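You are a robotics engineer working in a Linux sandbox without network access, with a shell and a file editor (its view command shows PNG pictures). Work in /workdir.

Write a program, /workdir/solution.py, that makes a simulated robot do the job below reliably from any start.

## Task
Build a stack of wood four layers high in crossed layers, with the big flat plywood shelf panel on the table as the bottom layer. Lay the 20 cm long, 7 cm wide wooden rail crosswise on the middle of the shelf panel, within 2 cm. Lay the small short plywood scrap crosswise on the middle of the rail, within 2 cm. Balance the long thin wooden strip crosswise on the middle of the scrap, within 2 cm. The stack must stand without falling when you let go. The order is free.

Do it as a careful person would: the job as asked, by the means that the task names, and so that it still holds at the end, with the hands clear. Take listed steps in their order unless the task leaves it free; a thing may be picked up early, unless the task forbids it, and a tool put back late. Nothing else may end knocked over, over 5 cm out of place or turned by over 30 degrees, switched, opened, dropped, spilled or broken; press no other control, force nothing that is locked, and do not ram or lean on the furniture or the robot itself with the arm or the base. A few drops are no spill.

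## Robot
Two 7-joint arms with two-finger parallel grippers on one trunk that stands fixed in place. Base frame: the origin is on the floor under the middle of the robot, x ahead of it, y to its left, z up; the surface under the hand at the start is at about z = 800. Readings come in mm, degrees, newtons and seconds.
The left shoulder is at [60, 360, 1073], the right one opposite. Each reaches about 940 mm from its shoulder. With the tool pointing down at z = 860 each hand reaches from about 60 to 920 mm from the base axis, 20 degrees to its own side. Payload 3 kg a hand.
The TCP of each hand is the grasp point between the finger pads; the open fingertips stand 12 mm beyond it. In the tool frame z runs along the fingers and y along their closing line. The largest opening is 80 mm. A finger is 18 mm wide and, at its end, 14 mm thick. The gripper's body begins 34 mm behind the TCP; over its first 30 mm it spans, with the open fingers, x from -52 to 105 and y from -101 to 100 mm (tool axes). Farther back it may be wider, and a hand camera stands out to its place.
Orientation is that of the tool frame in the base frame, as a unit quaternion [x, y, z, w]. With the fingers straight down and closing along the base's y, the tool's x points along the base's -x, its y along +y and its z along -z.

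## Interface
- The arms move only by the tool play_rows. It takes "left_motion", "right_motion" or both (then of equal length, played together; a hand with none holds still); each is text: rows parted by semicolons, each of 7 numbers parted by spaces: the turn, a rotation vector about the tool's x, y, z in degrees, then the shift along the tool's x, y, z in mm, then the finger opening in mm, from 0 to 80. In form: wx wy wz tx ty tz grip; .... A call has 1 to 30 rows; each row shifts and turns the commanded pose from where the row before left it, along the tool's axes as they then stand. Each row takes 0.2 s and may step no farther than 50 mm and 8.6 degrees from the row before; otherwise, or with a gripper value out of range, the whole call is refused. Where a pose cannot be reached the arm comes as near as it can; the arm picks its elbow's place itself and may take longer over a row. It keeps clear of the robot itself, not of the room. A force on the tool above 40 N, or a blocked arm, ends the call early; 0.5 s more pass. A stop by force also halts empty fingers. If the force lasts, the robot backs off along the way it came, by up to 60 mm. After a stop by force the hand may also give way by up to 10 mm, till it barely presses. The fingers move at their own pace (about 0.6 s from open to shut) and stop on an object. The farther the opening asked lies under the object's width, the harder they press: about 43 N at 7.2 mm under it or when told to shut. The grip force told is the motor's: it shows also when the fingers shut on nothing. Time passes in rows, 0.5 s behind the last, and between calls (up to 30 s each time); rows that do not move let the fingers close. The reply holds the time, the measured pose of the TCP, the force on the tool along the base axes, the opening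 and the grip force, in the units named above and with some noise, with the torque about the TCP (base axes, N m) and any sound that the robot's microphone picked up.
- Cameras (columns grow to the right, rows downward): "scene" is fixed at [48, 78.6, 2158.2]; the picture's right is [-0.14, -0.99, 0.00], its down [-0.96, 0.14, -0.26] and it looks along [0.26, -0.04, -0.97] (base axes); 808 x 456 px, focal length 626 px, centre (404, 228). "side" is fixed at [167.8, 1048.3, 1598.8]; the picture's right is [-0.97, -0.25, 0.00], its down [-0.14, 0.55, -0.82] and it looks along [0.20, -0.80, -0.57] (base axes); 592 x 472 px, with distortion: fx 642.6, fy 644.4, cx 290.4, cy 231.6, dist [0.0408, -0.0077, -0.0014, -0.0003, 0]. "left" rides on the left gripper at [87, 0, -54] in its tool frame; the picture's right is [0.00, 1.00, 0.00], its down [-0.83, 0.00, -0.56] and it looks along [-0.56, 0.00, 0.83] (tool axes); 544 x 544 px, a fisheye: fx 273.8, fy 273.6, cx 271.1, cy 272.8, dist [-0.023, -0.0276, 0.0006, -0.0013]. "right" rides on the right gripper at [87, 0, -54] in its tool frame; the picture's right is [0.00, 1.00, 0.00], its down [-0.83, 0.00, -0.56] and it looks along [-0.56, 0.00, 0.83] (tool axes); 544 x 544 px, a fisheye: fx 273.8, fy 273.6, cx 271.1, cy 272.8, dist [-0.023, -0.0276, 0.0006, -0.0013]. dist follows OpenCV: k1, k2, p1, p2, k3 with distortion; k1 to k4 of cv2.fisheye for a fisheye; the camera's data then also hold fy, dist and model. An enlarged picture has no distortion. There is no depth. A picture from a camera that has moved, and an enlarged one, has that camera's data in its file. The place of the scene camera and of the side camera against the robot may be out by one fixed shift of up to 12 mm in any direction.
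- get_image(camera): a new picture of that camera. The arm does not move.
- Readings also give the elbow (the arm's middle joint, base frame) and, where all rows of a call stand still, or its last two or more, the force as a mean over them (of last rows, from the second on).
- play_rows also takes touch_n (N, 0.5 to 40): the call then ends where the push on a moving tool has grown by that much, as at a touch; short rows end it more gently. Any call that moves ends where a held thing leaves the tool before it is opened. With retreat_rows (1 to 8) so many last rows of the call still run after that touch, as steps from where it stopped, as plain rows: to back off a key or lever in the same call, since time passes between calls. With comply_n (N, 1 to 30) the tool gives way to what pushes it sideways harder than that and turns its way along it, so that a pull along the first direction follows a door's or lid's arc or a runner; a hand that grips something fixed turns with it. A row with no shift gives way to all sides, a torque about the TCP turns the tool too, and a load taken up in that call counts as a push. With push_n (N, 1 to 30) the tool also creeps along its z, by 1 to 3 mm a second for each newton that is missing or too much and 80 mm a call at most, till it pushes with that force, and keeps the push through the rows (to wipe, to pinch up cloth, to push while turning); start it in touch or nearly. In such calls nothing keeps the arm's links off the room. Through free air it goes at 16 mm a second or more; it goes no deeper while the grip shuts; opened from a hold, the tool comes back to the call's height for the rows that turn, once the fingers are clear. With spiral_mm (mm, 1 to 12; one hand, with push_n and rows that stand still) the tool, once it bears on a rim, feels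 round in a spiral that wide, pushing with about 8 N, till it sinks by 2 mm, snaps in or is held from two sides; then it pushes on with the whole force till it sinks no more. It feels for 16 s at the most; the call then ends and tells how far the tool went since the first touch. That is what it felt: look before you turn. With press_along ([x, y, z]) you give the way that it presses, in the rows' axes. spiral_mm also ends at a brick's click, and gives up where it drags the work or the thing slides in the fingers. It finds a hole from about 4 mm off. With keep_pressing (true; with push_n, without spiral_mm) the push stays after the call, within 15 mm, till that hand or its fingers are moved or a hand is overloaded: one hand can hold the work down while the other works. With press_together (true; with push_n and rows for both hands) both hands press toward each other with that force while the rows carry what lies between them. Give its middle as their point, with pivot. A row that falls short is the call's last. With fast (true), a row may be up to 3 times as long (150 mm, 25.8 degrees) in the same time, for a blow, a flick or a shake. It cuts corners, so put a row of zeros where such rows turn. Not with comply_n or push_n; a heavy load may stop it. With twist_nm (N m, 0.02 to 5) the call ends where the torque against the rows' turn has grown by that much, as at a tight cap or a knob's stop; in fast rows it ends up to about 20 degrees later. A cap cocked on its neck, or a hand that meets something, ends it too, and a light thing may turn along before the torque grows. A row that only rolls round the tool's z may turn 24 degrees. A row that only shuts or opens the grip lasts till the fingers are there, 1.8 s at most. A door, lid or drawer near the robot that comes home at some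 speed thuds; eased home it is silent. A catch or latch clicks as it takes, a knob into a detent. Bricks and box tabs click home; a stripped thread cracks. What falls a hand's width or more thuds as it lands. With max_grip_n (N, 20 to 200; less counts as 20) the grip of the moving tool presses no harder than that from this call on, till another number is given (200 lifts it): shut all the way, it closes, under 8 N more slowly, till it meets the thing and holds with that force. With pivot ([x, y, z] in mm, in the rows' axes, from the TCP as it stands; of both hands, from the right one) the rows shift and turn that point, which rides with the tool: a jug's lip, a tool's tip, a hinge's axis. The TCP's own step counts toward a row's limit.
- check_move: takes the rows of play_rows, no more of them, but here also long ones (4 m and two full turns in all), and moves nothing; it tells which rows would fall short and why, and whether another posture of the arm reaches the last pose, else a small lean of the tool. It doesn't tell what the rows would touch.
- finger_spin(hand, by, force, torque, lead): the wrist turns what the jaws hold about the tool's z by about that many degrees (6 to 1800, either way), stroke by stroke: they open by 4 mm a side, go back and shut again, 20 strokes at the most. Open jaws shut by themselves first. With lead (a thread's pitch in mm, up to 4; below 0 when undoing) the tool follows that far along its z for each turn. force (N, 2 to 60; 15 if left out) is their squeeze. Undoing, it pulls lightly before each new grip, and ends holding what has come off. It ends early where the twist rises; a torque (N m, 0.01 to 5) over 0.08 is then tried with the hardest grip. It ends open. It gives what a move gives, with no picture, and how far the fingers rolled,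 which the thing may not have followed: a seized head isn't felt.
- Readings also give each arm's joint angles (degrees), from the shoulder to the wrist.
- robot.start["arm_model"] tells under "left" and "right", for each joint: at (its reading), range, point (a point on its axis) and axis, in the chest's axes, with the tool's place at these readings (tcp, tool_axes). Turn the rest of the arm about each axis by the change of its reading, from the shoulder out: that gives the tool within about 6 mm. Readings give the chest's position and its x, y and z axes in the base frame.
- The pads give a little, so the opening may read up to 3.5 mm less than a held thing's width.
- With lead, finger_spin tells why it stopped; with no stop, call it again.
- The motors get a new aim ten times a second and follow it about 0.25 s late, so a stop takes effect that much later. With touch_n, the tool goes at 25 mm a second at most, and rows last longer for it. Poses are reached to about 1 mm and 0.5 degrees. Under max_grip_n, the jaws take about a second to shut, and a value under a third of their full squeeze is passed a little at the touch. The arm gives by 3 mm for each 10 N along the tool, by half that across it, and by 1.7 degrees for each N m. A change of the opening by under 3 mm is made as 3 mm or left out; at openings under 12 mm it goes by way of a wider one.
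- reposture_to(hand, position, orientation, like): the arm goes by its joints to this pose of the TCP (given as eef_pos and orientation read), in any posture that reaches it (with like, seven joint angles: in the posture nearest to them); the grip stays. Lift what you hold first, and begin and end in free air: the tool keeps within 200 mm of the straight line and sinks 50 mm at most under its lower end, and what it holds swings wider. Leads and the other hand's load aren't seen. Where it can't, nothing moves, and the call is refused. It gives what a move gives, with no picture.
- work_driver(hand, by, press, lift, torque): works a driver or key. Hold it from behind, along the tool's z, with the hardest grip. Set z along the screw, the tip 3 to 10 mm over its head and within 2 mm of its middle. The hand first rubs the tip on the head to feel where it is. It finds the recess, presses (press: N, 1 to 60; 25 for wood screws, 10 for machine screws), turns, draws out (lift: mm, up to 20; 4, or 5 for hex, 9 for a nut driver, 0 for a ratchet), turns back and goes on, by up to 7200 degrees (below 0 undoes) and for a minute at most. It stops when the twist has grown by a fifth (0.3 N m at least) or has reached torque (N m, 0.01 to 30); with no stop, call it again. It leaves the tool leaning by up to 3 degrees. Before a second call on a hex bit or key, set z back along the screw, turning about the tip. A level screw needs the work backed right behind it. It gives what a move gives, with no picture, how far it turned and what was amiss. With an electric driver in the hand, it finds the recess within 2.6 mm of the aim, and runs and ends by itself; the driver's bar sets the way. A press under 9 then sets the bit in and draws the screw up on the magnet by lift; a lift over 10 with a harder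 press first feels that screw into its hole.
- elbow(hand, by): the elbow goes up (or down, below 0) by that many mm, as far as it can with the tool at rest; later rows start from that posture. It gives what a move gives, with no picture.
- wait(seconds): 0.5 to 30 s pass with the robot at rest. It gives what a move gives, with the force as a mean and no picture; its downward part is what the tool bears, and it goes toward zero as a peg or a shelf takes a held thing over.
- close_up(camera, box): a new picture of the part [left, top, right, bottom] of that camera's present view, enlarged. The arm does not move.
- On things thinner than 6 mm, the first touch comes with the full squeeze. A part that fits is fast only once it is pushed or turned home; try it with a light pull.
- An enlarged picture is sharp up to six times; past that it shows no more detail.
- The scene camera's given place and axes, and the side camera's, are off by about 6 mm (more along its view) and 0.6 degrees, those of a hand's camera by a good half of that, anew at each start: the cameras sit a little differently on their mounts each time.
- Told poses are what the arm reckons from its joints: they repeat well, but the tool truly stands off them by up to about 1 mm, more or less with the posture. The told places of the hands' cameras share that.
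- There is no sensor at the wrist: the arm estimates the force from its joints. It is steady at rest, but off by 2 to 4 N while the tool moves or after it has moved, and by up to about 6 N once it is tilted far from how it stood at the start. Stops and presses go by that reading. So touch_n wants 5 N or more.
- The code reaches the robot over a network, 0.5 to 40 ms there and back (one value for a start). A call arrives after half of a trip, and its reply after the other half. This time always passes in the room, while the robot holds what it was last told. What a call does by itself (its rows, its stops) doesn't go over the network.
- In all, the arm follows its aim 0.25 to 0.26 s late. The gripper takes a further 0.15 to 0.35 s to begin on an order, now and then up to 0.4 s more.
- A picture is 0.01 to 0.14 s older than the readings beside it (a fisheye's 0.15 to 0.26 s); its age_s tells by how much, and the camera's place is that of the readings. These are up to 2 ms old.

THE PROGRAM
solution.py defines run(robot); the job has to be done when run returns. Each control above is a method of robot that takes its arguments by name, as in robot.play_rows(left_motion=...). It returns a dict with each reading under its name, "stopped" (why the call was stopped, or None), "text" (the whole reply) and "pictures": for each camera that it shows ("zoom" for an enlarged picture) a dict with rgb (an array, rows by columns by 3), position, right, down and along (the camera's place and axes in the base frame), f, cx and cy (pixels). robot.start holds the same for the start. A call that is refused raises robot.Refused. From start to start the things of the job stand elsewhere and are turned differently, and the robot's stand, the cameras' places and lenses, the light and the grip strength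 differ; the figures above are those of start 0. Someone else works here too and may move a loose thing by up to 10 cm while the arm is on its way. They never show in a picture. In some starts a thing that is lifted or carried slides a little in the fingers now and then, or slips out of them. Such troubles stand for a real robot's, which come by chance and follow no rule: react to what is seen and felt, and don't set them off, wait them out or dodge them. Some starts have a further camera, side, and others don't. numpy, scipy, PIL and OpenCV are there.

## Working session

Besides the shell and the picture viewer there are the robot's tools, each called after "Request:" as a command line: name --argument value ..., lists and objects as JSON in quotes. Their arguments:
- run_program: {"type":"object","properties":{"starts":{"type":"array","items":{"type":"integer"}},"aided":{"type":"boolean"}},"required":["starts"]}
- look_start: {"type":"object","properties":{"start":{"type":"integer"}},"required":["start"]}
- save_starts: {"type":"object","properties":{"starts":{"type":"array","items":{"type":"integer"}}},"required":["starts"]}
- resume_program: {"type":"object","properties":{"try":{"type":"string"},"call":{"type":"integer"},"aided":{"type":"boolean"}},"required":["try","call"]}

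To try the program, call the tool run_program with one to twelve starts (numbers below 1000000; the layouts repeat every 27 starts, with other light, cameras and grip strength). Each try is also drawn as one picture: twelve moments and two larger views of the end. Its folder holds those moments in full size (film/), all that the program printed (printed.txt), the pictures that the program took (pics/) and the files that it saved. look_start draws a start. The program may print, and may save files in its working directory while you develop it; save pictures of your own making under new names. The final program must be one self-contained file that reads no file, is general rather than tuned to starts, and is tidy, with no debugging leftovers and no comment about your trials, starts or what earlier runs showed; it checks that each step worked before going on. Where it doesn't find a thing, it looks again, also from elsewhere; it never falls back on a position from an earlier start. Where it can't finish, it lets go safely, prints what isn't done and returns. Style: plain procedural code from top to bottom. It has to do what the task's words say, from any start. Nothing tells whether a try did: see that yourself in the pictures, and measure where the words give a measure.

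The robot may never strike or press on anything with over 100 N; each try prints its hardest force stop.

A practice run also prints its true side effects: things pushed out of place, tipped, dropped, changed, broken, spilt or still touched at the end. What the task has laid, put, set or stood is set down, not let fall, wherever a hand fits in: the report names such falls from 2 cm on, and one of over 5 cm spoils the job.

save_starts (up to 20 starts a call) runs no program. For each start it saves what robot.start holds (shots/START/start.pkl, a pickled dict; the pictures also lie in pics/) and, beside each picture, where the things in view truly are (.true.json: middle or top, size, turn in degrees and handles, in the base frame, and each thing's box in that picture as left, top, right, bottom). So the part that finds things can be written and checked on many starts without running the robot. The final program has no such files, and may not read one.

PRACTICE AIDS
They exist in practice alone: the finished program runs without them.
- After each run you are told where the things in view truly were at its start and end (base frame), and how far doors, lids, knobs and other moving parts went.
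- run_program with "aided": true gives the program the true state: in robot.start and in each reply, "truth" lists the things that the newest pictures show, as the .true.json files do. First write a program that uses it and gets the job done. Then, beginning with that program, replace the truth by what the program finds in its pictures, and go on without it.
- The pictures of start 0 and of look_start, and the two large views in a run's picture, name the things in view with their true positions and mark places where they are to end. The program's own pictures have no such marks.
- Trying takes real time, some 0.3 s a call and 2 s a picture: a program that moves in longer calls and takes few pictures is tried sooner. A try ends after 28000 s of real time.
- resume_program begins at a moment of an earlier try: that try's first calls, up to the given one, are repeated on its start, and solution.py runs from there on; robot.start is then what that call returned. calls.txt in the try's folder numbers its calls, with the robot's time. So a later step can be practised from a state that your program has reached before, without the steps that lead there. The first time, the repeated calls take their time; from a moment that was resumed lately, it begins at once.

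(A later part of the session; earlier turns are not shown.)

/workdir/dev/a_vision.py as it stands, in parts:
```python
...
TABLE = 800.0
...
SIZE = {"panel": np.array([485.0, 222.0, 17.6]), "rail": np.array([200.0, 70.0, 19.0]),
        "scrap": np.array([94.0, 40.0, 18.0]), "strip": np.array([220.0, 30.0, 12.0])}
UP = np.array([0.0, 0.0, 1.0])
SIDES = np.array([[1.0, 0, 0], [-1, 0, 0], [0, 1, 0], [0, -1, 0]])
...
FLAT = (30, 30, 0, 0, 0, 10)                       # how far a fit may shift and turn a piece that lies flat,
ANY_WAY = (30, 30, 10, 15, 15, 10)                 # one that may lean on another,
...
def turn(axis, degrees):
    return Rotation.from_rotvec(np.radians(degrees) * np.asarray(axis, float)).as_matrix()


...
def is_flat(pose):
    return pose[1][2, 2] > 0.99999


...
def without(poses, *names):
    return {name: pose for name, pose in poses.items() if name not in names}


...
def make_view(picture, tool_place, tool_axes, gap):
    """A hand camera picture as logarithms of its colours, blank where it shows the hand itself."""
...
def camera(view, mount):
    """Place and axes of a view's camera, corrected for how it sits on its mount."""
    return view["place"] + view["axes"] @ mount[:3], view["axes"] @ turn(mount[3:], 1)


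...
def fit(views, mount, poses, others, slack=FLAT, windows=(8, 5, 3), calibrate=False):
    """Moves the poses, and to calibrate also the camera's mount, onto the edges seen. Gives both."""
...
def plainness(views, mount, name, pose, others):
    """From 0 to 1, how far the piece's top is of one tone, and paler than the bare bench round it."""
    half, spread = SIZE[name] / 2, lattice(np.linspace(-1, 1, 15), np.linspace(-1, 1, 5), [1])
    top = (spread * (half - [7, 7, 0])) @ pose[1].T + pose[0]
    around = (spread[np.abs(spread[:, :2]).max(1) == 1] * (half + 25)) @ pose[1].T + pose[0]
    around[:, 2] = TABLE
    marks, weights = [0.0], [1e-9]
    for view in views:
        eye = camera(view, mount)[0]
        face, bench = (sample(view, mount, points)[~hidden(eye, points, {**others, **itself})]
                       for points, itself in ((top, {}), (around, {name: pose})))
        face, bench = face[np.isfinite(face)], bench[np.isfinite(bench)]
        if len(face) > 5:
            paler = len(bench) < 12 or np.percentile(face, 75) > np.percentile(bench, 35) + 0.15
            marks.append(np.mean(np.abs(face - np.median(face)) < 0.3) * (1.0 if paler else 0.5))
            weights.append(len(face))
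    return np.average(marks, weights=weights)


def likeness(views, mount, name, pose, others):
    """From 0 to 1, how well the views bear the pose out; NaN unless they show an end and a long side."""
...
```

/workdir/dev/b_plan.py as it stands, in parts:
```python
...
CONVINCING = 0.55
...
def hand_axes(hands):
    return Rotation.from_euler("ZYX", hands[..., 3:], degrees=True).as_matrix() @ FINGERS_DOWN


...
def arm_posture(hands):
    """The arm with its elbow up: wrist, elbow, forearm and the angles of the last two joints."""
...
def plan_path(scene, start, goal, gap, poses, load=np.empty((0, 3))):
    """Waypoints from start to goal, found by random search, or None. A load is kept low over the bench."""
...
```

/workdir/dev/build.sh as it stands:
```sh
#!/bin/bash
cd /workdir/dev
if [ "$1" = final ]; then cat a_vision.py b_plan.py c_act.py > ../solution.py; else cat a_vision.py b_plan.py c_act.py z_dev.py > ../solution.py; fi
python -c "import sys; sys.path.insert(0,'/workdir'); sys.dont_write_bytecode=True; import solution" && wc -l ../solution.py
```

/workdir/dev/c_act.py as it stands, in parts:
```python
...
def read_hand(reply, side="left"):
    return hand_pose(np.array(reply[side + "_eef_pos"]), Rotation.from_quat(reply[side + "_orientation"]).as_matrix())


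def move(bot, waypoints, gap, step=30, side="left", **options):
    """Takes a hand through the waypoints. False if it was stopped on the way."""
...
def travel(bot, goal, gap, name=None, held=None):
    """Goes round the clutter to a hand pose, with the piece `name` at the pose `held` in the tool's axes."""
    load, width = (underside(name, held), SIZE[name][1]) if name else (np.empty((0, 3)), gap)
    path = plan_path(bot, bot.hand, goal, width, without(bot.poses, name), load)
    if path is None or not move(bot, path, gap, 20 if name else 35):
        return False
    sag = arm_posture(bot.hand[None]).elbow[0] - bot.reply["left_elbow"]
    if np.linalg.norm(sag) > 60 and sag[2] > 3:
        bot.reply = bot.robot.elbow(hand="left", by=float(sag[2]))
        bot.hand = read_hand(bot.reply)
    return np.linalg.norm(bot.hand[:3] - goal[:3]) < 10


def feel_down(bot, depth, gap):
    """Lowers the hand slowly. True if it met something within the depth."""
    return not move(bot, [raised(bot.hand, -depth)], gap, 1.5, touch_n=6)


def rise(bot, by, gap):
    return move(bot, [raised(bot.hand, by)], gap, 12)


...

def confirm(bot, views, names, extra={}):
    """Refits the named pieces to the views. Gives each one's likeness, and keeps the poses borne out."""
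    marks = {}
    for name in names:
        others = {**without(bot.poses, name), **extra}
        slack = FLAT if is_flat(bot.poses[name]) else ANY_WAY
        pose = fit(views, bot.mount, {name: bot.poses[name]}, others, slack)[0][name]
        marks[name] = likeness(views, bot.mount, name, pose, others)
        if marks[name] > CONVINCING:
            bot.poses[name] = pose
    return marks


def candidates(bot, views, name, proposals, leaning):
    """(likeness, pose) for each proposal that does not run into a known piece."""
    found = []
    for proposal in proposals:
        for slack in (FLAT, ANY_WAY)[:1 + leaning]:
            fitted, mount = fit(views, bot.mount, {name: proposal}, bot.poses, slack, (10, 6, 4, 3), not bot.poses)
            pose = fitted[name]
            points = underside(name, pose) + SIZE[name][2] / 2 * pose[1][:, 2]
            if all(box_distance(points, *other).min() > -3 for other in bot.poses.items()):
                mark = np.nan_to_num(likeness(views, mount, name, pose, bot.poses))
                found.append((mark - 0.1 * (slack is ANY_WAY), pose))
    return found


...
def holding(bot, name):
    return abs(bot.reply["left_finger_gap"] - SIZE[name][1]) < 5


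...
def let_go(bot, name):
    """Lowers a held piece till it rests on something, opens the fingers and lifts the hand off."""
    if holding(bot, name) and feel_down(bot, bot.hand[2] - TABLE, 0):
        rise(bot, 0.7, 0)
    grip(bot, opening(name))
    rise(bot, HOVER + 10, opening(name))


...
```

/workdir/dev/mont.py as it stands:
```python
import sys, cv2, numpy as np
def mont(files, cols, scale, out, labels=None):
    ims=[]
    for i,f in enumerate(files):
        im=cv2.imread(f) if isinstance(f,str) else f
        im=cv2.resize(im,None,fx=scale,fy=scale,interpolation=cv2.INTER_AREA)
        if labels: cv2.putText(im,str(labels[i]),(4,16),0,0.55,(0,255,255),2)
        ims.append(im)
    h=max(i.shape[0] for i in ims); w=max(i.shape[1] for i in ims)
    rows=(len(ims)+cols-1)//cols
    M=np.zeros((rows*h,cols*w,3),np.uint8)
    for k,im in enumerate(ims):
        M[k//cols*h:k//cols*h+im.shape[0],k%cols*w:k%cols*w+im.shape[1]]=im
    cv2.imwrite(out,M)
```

```bash
cd /workdir; cut -c1-230 runs/008_start0/log.txt
```

```text
[1]    . play_rows rows 9  [ 508.1  410.1 1229.6    0.     0.1    0.1] F [-0.1 -0.7  0.4] gap 0.0 elb 4 q [ -9 -20   2 116   0  84  -7]  
[2]    . play_rows rows 1  [ 508.1  410.  1229.4    0.     0.1    0.1] F [-1.3  0.4  0.8] gap 0.0 elb 4 q [ -9 -20   2 116   0  84  -7]  
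[3]    . play_rows rows 6  [ 437.3  300.6 1216.2    0.1   -0.1   -0.1] F [ 0.  -0.4  1.3] gap 0.0 elb 35 q [ -4 -32  10 128   5  84   4]  
[5]    . play_rows rows 4  [ 388.8  288.1 1216.8    0.1   -0.1   -0.1] F [ 0.7 -1.2  0.3] gap 0.0 elb 51 q [ -2 -41  10 134   7  86   5]  
[7]    . play_rows rows 4  [ 424.6  250.6 1215.5   -0.2    0.     0. ] F [ 0.2 -0.4 -0.4] gap 0.0 elb 53 q [ -2 -33  14 129   8  84   9]  
[9]    . play_rows rows 10  [ 431.6   -9.4 1216.    19.9    0.    -0.1] F [-0.4 -1.4 -0.3] gap 0.0 elb 32 q [  0  -9  41 105   6  82  60]  
[11]    . play_rows rows 4  [ 383.8  -22.4 1215.1   20.    -0.1    0.3] F [ 0.1 -0.6  0.5] gap 0.0 elb 58 q [  0 -16  44 109  11  83  61]  
[13]    . play_rows rows 4  [ 419.9  -58.9 1216.3   19.9    0.1   -0.1] F [-0.2 -1.9  0.6] gap 0.0 elb 10 q [-1 -3 49 99  2 82 68]  
[14] confirm 
[14] candidates panel base 800 1.00[ 360 -171  809] 0.28 0.37 0.24 1.00[ 360 -171  809]
[14] candidates rail base 800 0.97[306 130 810] 0.44 0.42 0.38 0.59[308 200 810]
[14] candidates scrap base 800 0.99[663 324 809] 0.35 0.49 0.44 0.57[541  -1 809]
[14] candidates strip base 800 1.00[441 280 806] 0.49
[15]    . play_rows rows 15  [ 659.4  310.5 1216.7   10.1   -0.1   -0. ] F [ 1.  -1.1  0.6] gap 0.0 elb 13 q [-17   8  23  88  -3  85  17]  
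[17]    . play_rows rows 4  [ 611.6  297.1 1215.4   10.1   -0.1   -0. ] F [ 0.3 -0.2 -0.1] gap 0.0 elb 3 q [-17  -1  23  99   0  82  16]  
[19]    . play_rows rows 4  [ 647.9  260.2 1216.    10.1    0.3    0.1] F [1.  0.5 0.2] gap 0.0 elb 13 q [-14   8  25  88  -3  85  22]  
[21]    . play_rows rows 18  [ 685.4  377.7 1217.   -90.3   -0.2    0. ] F [ 0.2 -1.   1.3] gap 0.0 elb 26 q [-27  14  31  80  -7  87 -88]  
[23]    . play_rows rows 4  [ 635.8  364.9 1216.   -89.8   -0.2   -0. ] F [-0.2 -1.8  0.3] gap 0.0 elb 7 q [-30   3  30  94  -2  83 -89]  
[25]    . play_rows rows 4  [ 671.3  328.9 1215.4  -89.8    0.2    0.1] F [-0.9 -0.9  0.1] gap 0.0 elb 23 q [-25  11  32  85  -6  86 -83]  
[26] confirm panel 0.73 [ 361.7 -170.   808.8] err(1.7 0.0 -0.2 -0.2) | rail 0.75 [308.  130.6 809.5] err(2.0 -0.4 0.5 -0.0) | scrap 0.91 [663.7 324.1 809. ] err(1.7 -0.9 0.0 0.9) | strip 0.90 [440.8 280.8 806. ] err(1.8 -0.2 0.0 
[26] survey True mount [-1.43, 0.21, 1.98, 0.04, 0.48, 0.2] panel [ 359.1 -171.   808.8] 90 err(-0.9 -1.0 -0.2 -0.1) | rail [305.3 129.3 809.5] -0 err(-0.7 -1.7 0.5 -0.1) | scrap [661.9 323.3 809. ] 0 err(-0.1 -1.7 0.0 0.1) | stri
[26] plan_step rail cost 0.41 strain 0.00 [305.3 126.8 832.6 -90.1  12.    0. ] shift [5.7 5.7 0. ]
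[27]    . play_rows rows 19  [304.6 128.5 877.3 -90.3  12.2  -0. ] F [-0.4 -0.7  0.2] gap 0.0 elb 60 q [ -1 -14  51 162   4  36 -46]  
[28]    . elbow rows 1  [304.8 128.9 877.4 -90.3  12.1  -0.1] F [-0.6 -0.1  0.4] gap 0.0 elb 52 q [  3 -12  46 162   1  36 -44]  
[29] confirm rail 0.62 [304.3 129.6 809.5] err(-1.7 -1.4 0.5 -0.2)
[29] plan_step rail cost 0.41 strain 0.00 [304.3 127.1 832.6 -90.2  12.    0. ] shift [5.7 5.7 0. ]
[30]    . play_rows rows 3  [304.6 127.1 877.1 -90.3  12.2  -0. ] F [0.  0.8 0.6] gap 0.0 elb 52 q [  3 -12  46 162   1  36 -44]  
[31]    . play_rows rows 10 touch [304.  126.5 841.  -90.2  11.8   0.1] F [ 0.3 -0.6  2.2] gap 0.0 elb 10 q [ -3  -2  49 162 -13  29 -32]  
[32]    . play_rows rows 12 touch [305.  126.  832.4 -90.2  11.8   0.1] F [-0.8  0.1  2.4] gap 0.0 elb 4 q [ -4   1  48 161 -19  28 -28] STOP stopped in row 8 (left hand): the force on the tool changed by as much as was asked; the
[33]    . play_rows rows 5  [310.5 131.4 832.4 -90.2  11.7   0.1] F [-2.3 -1.3 10.6] gap 0.0 elb 4 q [ -5   0  48 161 -20  28 -29]  
[34]    . play_rows rows 6  [310.2 131.9 875.8 -90.2  11.9   0.2] F [-0.6  0.3 -0.2] gap 0.0 elb 50 q [  2 -12  46 162   0  35 -44]  
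[35] confirm rail 0.67 [307.2 134.2 809.5] err(-0.8 1.2 0.5 -2.9)
[35] slide True
[35] plan_step rail cost 0.07 strain 0.00 [307.2 134.2 816.1  -1.9   8.    0. ] shift None
[36]    . play_rows rows 16  [307.  134.7 860.7  -1.7   7.8  -0. ] F [-1.4 -0.3  1.1] gap 79.6 elb 47 q [ -5 -10  50 163  25  32  20]  
[37] confirm rail 0.88 [307.4 131.9 809.5] err(-0.6 -1.1 0.5 -0.7)
[37] plan_step rail cost 0.15 strain 0.12 [307.4 131.9 816.1   0.3   8.   -0. ] shift None
[38]    . play_rows rows 3  [307.2 131.8 861.3   0.1   8.    0. ] F [-0.4 -1.8  0.3] gap 79.6 elb 45 q [ -5 -10  50 163  26  32  22]  
[39]    . play_rows rows 18 touch [307.  131.8 815.8   0.1   8.    0. ] F [-0.1 -1.3  0.9] gap 79.6 elb 22 q [ -9   5  49 163   5  20  36]  
[40]    . play_rows rows 5  [307.  131.8 815.9   0.2   8.    0. ] F [-0.3 -0.7  1. ] gap 69.7 elb 22 q [ -9   5  49 163   5  20  36]  
[41]    . play_rows rows 6  [306.8 131.4 851.5   0.1   8.    0.1] F [ 0.3 -0.5 -1.1] gap 69.7 elb 35 q [ -6  -7  52 163  23  30  24]  
[41] take held [-1.3  0.1  6.3]
[42]    . play_rows rows 18  [ 360.4 -170.6  853.5    0.2    8.3   -0.2] F [-0.2 -0.5 -1.7] gap 69.7 elb 106 q [ 22  37  40 110 -22  46  72]  
[43]    . elbow rows 1  [ 360.  -170.5  853.2    0.2    8.3   -0.2] F [-0.5 -1.  -0.1] gap 69.7 elb 48 q [ 40  31  20 111  -4  44  61]  
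[44] confirm panel 0.90 [ 359.5 -170.   808.8] err(-0.5 0.0 -0.2 -0.1)
[44] laying_pose held [-0.8 -0.5  6.2] pitch -8.5; change [ 0.5  1.5 -0.3 -0.2  0.5  0. ]
[45]    . play_rows rows 3  [ 360.4 -169.1  851.8   -0.2    8.3   -0.2] F [ 0.6 -1.3 -0.3] gap 69.7 elb 48 q [ 40  31  20 111  -5  44  61]  
[46]    . play_rows rows 30 touch [ 360.5 -169.7  833.2   -0.4    8.1   -0.1] F [-0.9 -0.8 -0.1] gap 69.7 elb 50 q [ 40  33  19 111  -5  42  61] STOP stopped in row 16 (left hand): the force on the tool changed by as much as was a
[47]    . play_rows rows 3  [ 360.5 -169.6  833.7   -0.2    8.3   -0.1] F [-0.9 -0.6 -1.1] gap 69.7 elb 50 q [ 40  33  20 111  -5  42  61]  
[48]    . play_rows rows 5  [ 360.4 -169.6  833.7   -0.2    8.3   -0.1] F [-0.9 -0.8  0.7] gap 79.6 elb 50 q [ 40  33  19 111  -5  42  61]  
[49]    . play_rows rows 7  [ 360.4 -169.2  888.9   -0.2    8.3   -0.1] F [ 0.  -0.8  0.5] gap 79.6 elb 43 q [ 39  27  21 111  -3  48  60]  
[50]    . play_rows rows 6  [ 346.2 -235.4 1002.8   -0.1    0.5   -0.1] F [ 0.1 -1.   1.5] gap 0.0 elb 33 q [47 24 20 97 -9 60 70]  
[52]    . play_rows rows 6  [ 346.7 -104.6 1003.8   -0.    -0.3    0.1] F [ 0.  -1.3  1.3] gap 0.0 elb 7 q [ 39   4  20 124  -2  52  60]  
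[53] confirm panel 0.94 [ 358.7 -170.4  808.8] err(-1.3 -0.4 -0.2 -0.2) | rail 0.95 [ 360.2 -170.3  827.1] err(-0.8 -1.3 0.1 -0.1)
[53] inspect True
[53] carry True
[53] plan_step scrap cost 0.88 strain 0.30 [641.7 326.2 834.  -14.9 -10.  -12. ] shift [-55.4  23.    0. ]
[54]    . play_rows rows 24  [642.2 325.6 878.7 -15.2 -10.1 -12.1] F [ 1.9 -2.2  0.3] gap 0.0 elb 18 q [ 11  21  -9 124  32  33 -41]  
[55] confirm scrap 1.00 [661.3 324.1 809. ] err(-0.7 -0.9 0.0 -0.1)
[55] plan_step scrap cost 0.87 strain 0.41 [641.5 325.9 831.4 -60.1 -10.   -0. ] shift [-38.8  16.1   0. ]
[56]    . play_rows rows 10  [642.2 325.2 876.  -60.   -9.7  -0.2] F [ 0.6 -1.4  0. ] gap 0.0 elb 11 q [  8  21  -5 123  19  32 -73]  
[57] confirm scrap 1.00 [661.6 324.3 809. ] err(-0.4 -0.7 0.0 -0.0)
[57] plan_step scrap cost 0.87 strain 0.41 [641.8 326.1 831.4 -60.  -10.    0. ] shift [-38.8  16.1   0. ]
[58]    . play_rows rows 3  [641.7 326.7 877.1 -60.1 -10.    0.1] F [ 0.8 -0.6 -0.4] gap 0.0 elb 10 q [  7  20  -5 124  20  32 -74]  
[59]    . play_rows rows 10 touch [641.6 326.2 838.7 -60.1 -10.    0.1] F [ 1.3 -1.6  1.1] gap 0.0 elb 13 q [  8  25  -5 123  23  28 -77]  
[60]    . play_rows rows 12 touch [642.4 326.3 830.9 -60.1 -10.    0.1] F [ 1.7 -2.3 -0.4] gap 0.0 elb 13 q [  8  26  -5 123  23  27 -77] STOP stopped in row 9 (left hand): the force on the tool changed by as much as was asked; th
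[61]    . play_rows rows 12  [604.2 341.7 830.9 -60.1 -10.    0.1] F [ 2.9 -2.9  7.4] gap 0.0 elb 11 q [  6  22  -4 131  25  24 -80]  
[62]    . play_rows rows 6  [603.3 341.9 873.3 -60.1 -10.    0.1] F [ 1.8 -2.4 -0.2] gap 0.0 elb 10 q [  7  16  -6 132  21  29 -77]  
[63] confirm scrap 0.64 [628.1 337.7 809. ] err(-4.9 -1.3 0.0 -0.5)
[63] slide True
[63] plan_step scrap cost 0.19 strain 0.01 [604.1 337.1 815.7   1.5  -5.   -0. ] shift None
[64]    . play_rows rows 12  [604.2 337.2 861.1   1.8  -4.9   0.2] F [ 0.8 -0.3  0.2] gap 51.5 elb 40 q [ 25  19 -21 132  14  26  -5]  
[65] confirm scrap 1.00 [633.  337.9 809. ] err(0.0 -1.1 0.0 -0.2) | strip 1.00 [438.3 279.3 806. ] err(-0.7 -1.7 0.0 0.4)
[65] plan_step scrap cost 0.19 strain 0.03 [609.  337.1 815.7   1.8  -5.    0. ] shift None
[66]    . play_rows rows 3  [609.5 337.2 860.4   1.8  -4.9   0.2] F [ 0.6 -1.1  0.1] gap 51.5 elb 41 q [ 25  20 -21 131  14  26  -5]  
[67]    . play_rows rows 18 touch [609.4 336.7 816.3   1.8  -5.2  -0.2] F [ 0.1 -0.5  0.8] gap 51.5 elb 49 q [ 23  26 -18 130  20  21 -10]  
[68]    . play_rows rows 5  [609.4 336.7 816.3   1.8  -5.2  -0.3] F [ 0.1 -0.6  0.7] gap 39.3 elb 49 q [ 23  26 -18 130  20  21 -10]  
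[69]    . play_rows rows 6  [609.2 337.4 851.4   1.8  -5.2  -0.2] F [ 0.3 -1.5 -1.6] gap 39.3 elb 44 q [ 25  21 -21 131  17  25  -8]  
[69] take held [-22.9   0.5   9.4]
[70]    . play_rows rows 30  [ 348.8  -16.1  859.1 -114.1   -5.4   -0.1] F [-0.4 -1.  -0.2] gap 39.3 elb 13 q [ 39  10  13 144   7  24 -69]  
[71]    . play_rows rows 9  [ 358.9 -145.9  871.2  -90.6   -5.    -0.1] F [ 1.2 -0.5 -1.6] gap 39.3 elb 11 q [ 54  22   6 123   1  31 -33]  
[72] confirm rail 0.50 [ 360.2 -170.3  827.1] err(-0.8 -1.3 0.1 -0.1)
[72] laying_pose held [-22.9   0.5   9.4] pitch 5.2; change [-0.5 -0.4  0.6  0.  -0.2 -0.3]
[73]    . play_rows rows 3  [ 359.6 -146.7  871.   -90.    -5.    -0.2] F [-0.1 -1.1 -0.6] gap 39.3 elb 10 q [ 54  22   5 122   1  31 -32]  
[74]    . play_rows rows 30 touch [ 360.2 -147.4  852.4  -90.1   -5.3   -0.2] F [-0.4 -1.8  0.4] gap 39.3 elb 12 q [ 53  24   6 122   1  29 -33] STOP stopped in row 16 (left hand): the force on the tool changed by as much as was a
[75]    . play_rows rows 3  [ 360.1 -147.4  853.1  -90.1   -5.3   -0.2] F [-0.7 -1.2 -0.4] gap 39.3 elb 13 q [ 53  24   6 122   1  29 -33]  
[76]    . play_rows rows 5  [ 360.1 -147.4  853.1  -89.6   -5.3   -0.2] F [-0.7 -1.7  0.1] gap 52.3 elb 13 q [ 53  24   6 122   1  29 -32]  
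[77]    . play_rows rows 7  [ 359.9 -147.1  908.3  -89.6   -5.3   -0.2] F [ 0.9 -1.3  0.2] gap 52.3 elb 10 q [ 53  18   6 122   2  36 -32]  
[78]    . play_rows rows 16  [ 346.5 -235.6 1021.4   -0.1   -0.1    0.2] F [0.3 0.2 0.1] gap 0.0 elb 6 q [68 22 -4 96  1 62 63]  
[80]    . play_rows rows 6  [ 347.4 -104.9 1021.1   -0.2    0.2   -0. ] F [ 0.3 -1.4  0.2] gap 0.0 elb 2 q [ 63   3  -5 122   1  55  58]  
[81] confirm panel 0.94 [ 358.5 -170.3  808.8] err(-1.5 -0.3 -0.2 -0.2) | rail 0.87 [ 359.9 -170.2  827.1] err(-1.1 -1.2 0.1 -0.1) | scrap 1.00 [ 359.8 -170.8  845.6] err(-1.2 0.2 0.6 -0.4)
[81] inspect True
[81] carry True
[81] plan_step strip cost 0.14 strain 0.01 [426.3 279.2 816.1   0.4   8.    0. ] shift None
[82]    . play_rows rows 15  [426.8 279.4 860.6   0.4   7.9   0.1] F [-1.3 -1.4  0.2] gap 42.4 elb 3 q [ 44  -1 -32 156   2  33  11]  
[83] confirm strip 1.00 [438.4 279.9 806. ] err(-0.6 -1.1 0.0 -0.1)
[83] plan_step strip cost 0.13 strain 0.01 [426.4 279.9 816.1  -0.1   8.    0. ] shift None
[84]    . play_rows rows 3  [425.3 279.7 861.8  -0.1   8.   -0.4] F [-0.7 -0.6 -0.4] gap 42.4 elb 4 q [ 44  -1 -32 156   2  33  10]  
[85]    . play_rows rows 18 touch [427.2 279.9 815.7   0.    7.9   0.1] F [-0.5  0.1  0.6] gap 42.4 elb 29 q [ 43   9 -28 155  14  26   1]  
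[86]    . play_rows rows 5  [427.4 279.9 815.6   0.    7.9   0.1] F [-0.5 -0.1  0.7] gap 29.1 elb 29 q [ 43   9 -28 155  14  26   1]  
[87]    . play_rows rows 6  [427.6 279.7 851.7   0.    7.9   0.1] F [0.7 0.3 0.9] gap 29.1 elb 4 q [ 44   1 -31 155   4  31   8]  
[87] take held [-12.2   0.    8. ]
[88]    . play_rows rows 29  [ 349.1 -171.3  888.4    0.7    7.7   -0.1] F [-0.9  0.   0.5] gap 29.1 elb 20 q [ 69  25 -10 112  15  48  50]  
[89] confirm scrap nan [ 359.8 -170.8  845.6] err(-1.2 0.2 0.6 -0.4)
[89] laying_pose held [-11.8  -0.    8. ] pitch -7.1; change [ 1.3  0.  -0.7  0.  -0.9  0.1]
[90]    . play_rows rows 3  [ 349.1 -171.2  888.4    0.7    7.7   -0.1] F [-0.8  0.1  0.5] gap 29.1 elb 20 q [ 69  25 -10 112  15  48  50]  
[91]    . play_rows rows 30 touch [ 348.9 -170.8  869.6    0.8    7.5    0.2] F [ 1.4 -0.4  0.3] gap 29.1 elb 21 q [ 69  27  -9 112  15  46  50] STOP stopped in row 16 (left hand): the force on the tool changed by as much as was a
[92]    . play_rows rows 3  [ 348.8 -170.8  869.7    0.7    7.5    0.2] F [ 1.2 -0.5 -0.2] gap 29.1 elb 21 q [ 69  27  -9 112  15  46  50]  
[93]    . play_rows rows 5  [ 348.8 -170.8  869.7    0.7    7.5    0.2] F [ 1.  -0.5 -0.3] gap 42.1 elb 21 q [ 69  27  -9 112  15  46  50]  
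[94]    . play_rows rows 7  [ 349.4 -170.4  924.9    0.7    7.5    0.2] F [-1.1 -0.9  0.5] gap 42.1 elb 17 q [ 69  22 -10 111  13  52  52]  
[95]    . play_rows rows 6  [ 346.7 -235.8 1036.4    0.2    0.2    0.1] F [-1.1 -1.6  0.2] gap 0.0 elb 15 q [ 73  22 -10  94   4  64  62]  
[97]    . play_rows rows 6  [ 347.3 -105.9 1036.    -0.3   -0.3   -0.3] F [ 1.2 -1.8  1.7] gap 0.0 elb 2 q [ 70   2 -11 122   0  56  58]  
[98] confirm panel 0.95 [ 358.6 -170.5  808.8] err(-1.4 -0.5 -0.2 -0.2) | rail 0.83 [ 360.3 -170.5  827.1] err(-0.7 -1.5 0.1 -0.1) | scrap 0.87 [ 360.  -172.2  845.6] err(-1.0 -1.2 0.6 -0.3) | strip 1.00 [ 359.7 -171.4  860.6] err
[98] inspect True
[98] carry True
```

View /workdir/runs/008_start0/film.png

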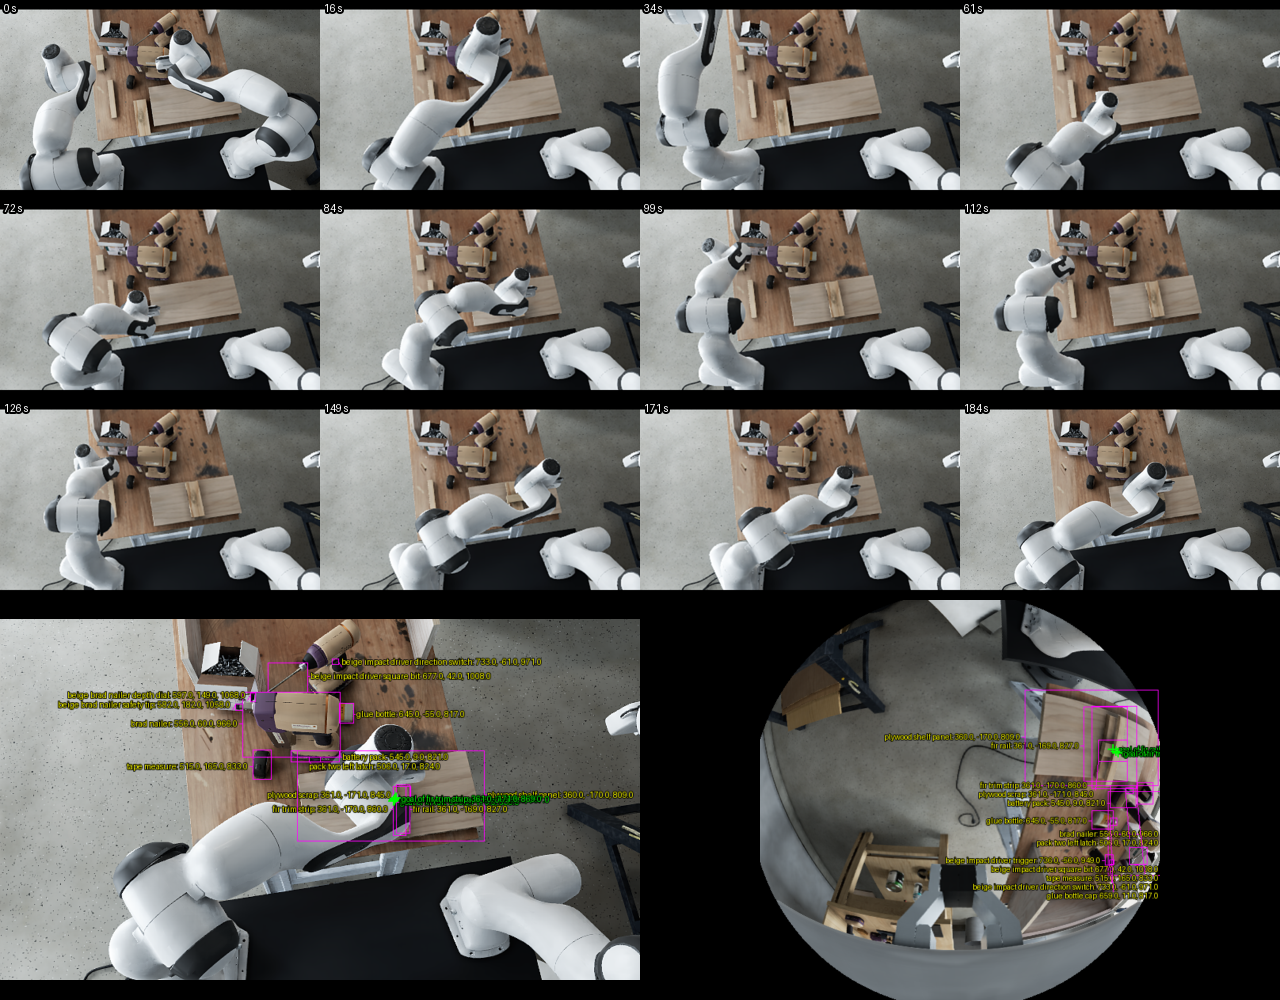

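```bash
cd /workdir/dev; cat > show.py <<'E'
import sys,pickle
exec(open('/workdir/dev/a_vision.py').read()+open('/workdir/dev/b_plan.py').read()+open('/workdir/dev/c_act.py').read())
from mont import mont
def load(run): return pickle.load(open(f'/workdir/runs/{run}/dev.pkl','rb'))
def view_of(e): return make_view(e['pic'],e['hand'][:3],hand_axes(e['hand']),e['gap'])
def proj(v,m,pts):
    place,axes=camera(v,m); r=(pts-place)@axes; a=np.hypot(r[:,0],r[:,1])+1e-9; an=np.arctan2(a,r[:,2])
    s=np.where(an<1.15,an*np.polyval([*v['dist'][::-1],1],an**2),np.nan)/a
    return np.stack([v['cx']+v['f']*s*r[:,0],v['cy']+v['fy']*s*r[:,1]],1)
def outline(im,v,m,n,p,col):
    c=np.array([[1,1,1],[1,-1,1],[-1,-1,1],[-1,1,1],[1,1,1]])*SIZE[n]/2@p[1].T+p[0]
    for a,b in zip(c,c[1:]):
        for u in proj(v,m,np.linspace(a,b,int(np.linalg.norm(a-b)/6)+2)):
            if np.isfinite(u).all(): cv2.circle(im,tuple(np.round(u).astype(int).tolist()),1,col,-1)
def tposes(e): return {n:(np.array(t['centre'],float),turn(UP,t['yaw'])) for n,t in e['truth'].items()}
if __name__=='__main__':
    d=load(sys.argv[1]); ims=[]; L=[]
    for e in d['pics']:
        if str(e['n']) in sys.argv[2:]:
            v=view_of(e); im=e['pic']['rgb'][...,::-1].copy()
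            im[np.isnan(v['tone'])]//=2
            for n,p in e['poses'].items(): outline(im,v,e['mount'],n,p,(0,0,255))
            ims.append(im); L.append(e['n'])
    mont(ims,3,1 if len(ims)<7 else 0.85,'/workdir/dev/m1.png',L)
E
python show.py 008_start0 29 44 63 72 89 98
```

```text
(no output)
```

View /workdir/dev/m1.png

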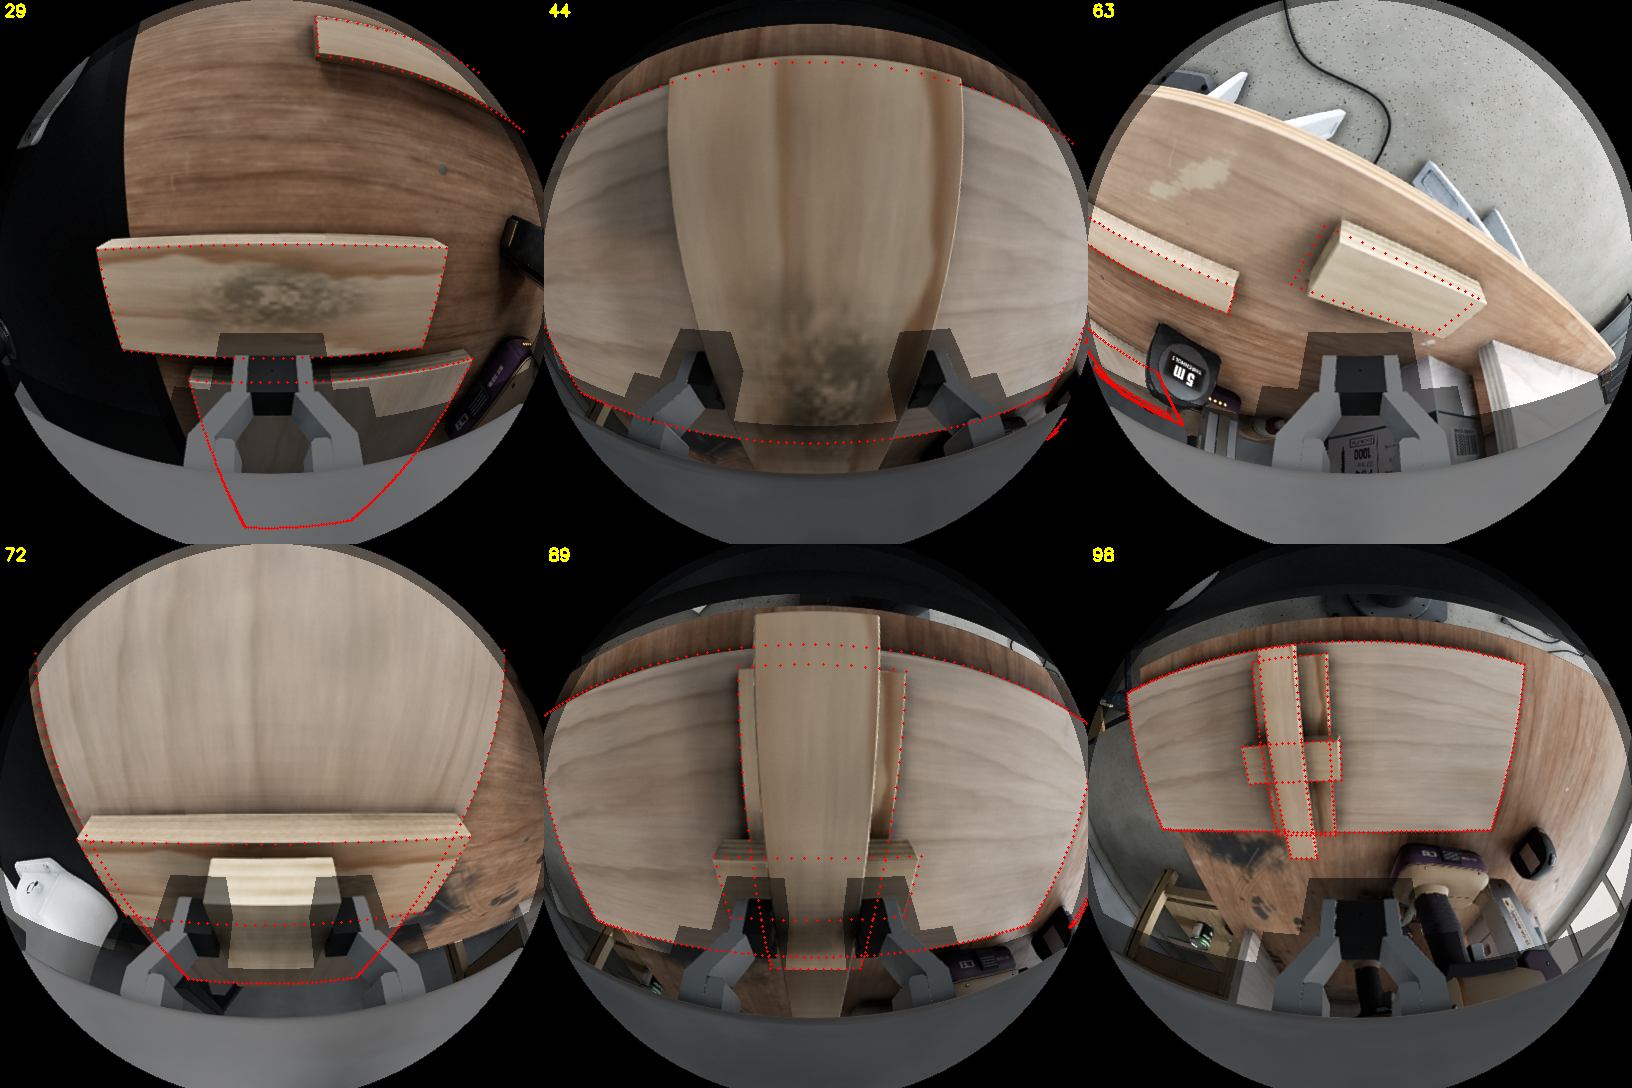

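```bash
cd /workdir/dev; python - <<'E'
s=open('c_act.py').read()
a=s.index('    path = plan_path(bot'); b=s.index('def feel_down')
s=s[:a]+'''    path = plan_path(bot, bot.hand, goal, width, without(bot.poses, name), load)
    if path is None:
        return False
    for leg in ([path] if name else path[:, None]):
        if not move(bot, leg, gap, 20 if name else 35):
            return False
        swing = np.linalg.norm(arm_posture(bot.hand[None]).elbow[0] - bot.reply["left_elbow"])
        if not name and swing > (30 if bot.hand[2] < TABLE + 350 else 70):
            bot.reply = bot.robot.elbow(hand="left", by=100)
            bot.hand = read_hand(bot.reply)
    return np.linalg.norm(bot.hand[:3] - goal[:3]) < 10


'''+s[b:]
s=s.replace('''    if holding(bot, name) and feel_down(bot, bot.hand[2] - TABLE, 0):
        rise(bot, 0.7, 0)
''','''    if holding(bot, name):
        feel_down(bot, bot.hand[2] - TABLE, 0)
''')
a=s.index('def confirm'); b=s.index('def candidates')
s=s[:a]+'''def confirm(bot, views, names):
    """Refits the named pieces to the views. Gives each one's likeness, and keeps the poses borne out."""
    marks = {}
    for name in names:
        others, (centre, axes) = without(bot.poses, name), bot.poses[name]
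        slack = FLAT if is_flat(bot.poses[name]) else ANY_WAY
        for shift in (np.zeros(3), *(10 * SIDES)):
            pose = fit(views, bot.mount, {name: (centre + axes @ shift, axes)}, others, slack)[0][name]
            mark = likeness(views, bot.mount, name, pose, others) - 0.1 * shift.any()
            if name not in marks or mark > marks[name]:
                marks[name] = mark
                if mark > CONVINCING:
                    bot.poses[name] = pose
            if not marks[name] < 0.85:
                break
    return marks


'''+s[b:]
open('c_act.py','w').write(s)
s=open('a_vision.py').read()
s=s.replace('''marks.append(np.mean(np.abs(face - np.median(face)) < 0.3) * (1.0 if paler else 0.5))''','''marks.append(min(np.mean(np.abs(face - np.median(face)) < 0.3) / 0.8, 1) * (1.0 if paler else 0.5))''')
open('a_vision.py','w').write(s)
E
./build.sh
```

```text
1045 ../solution.py
```

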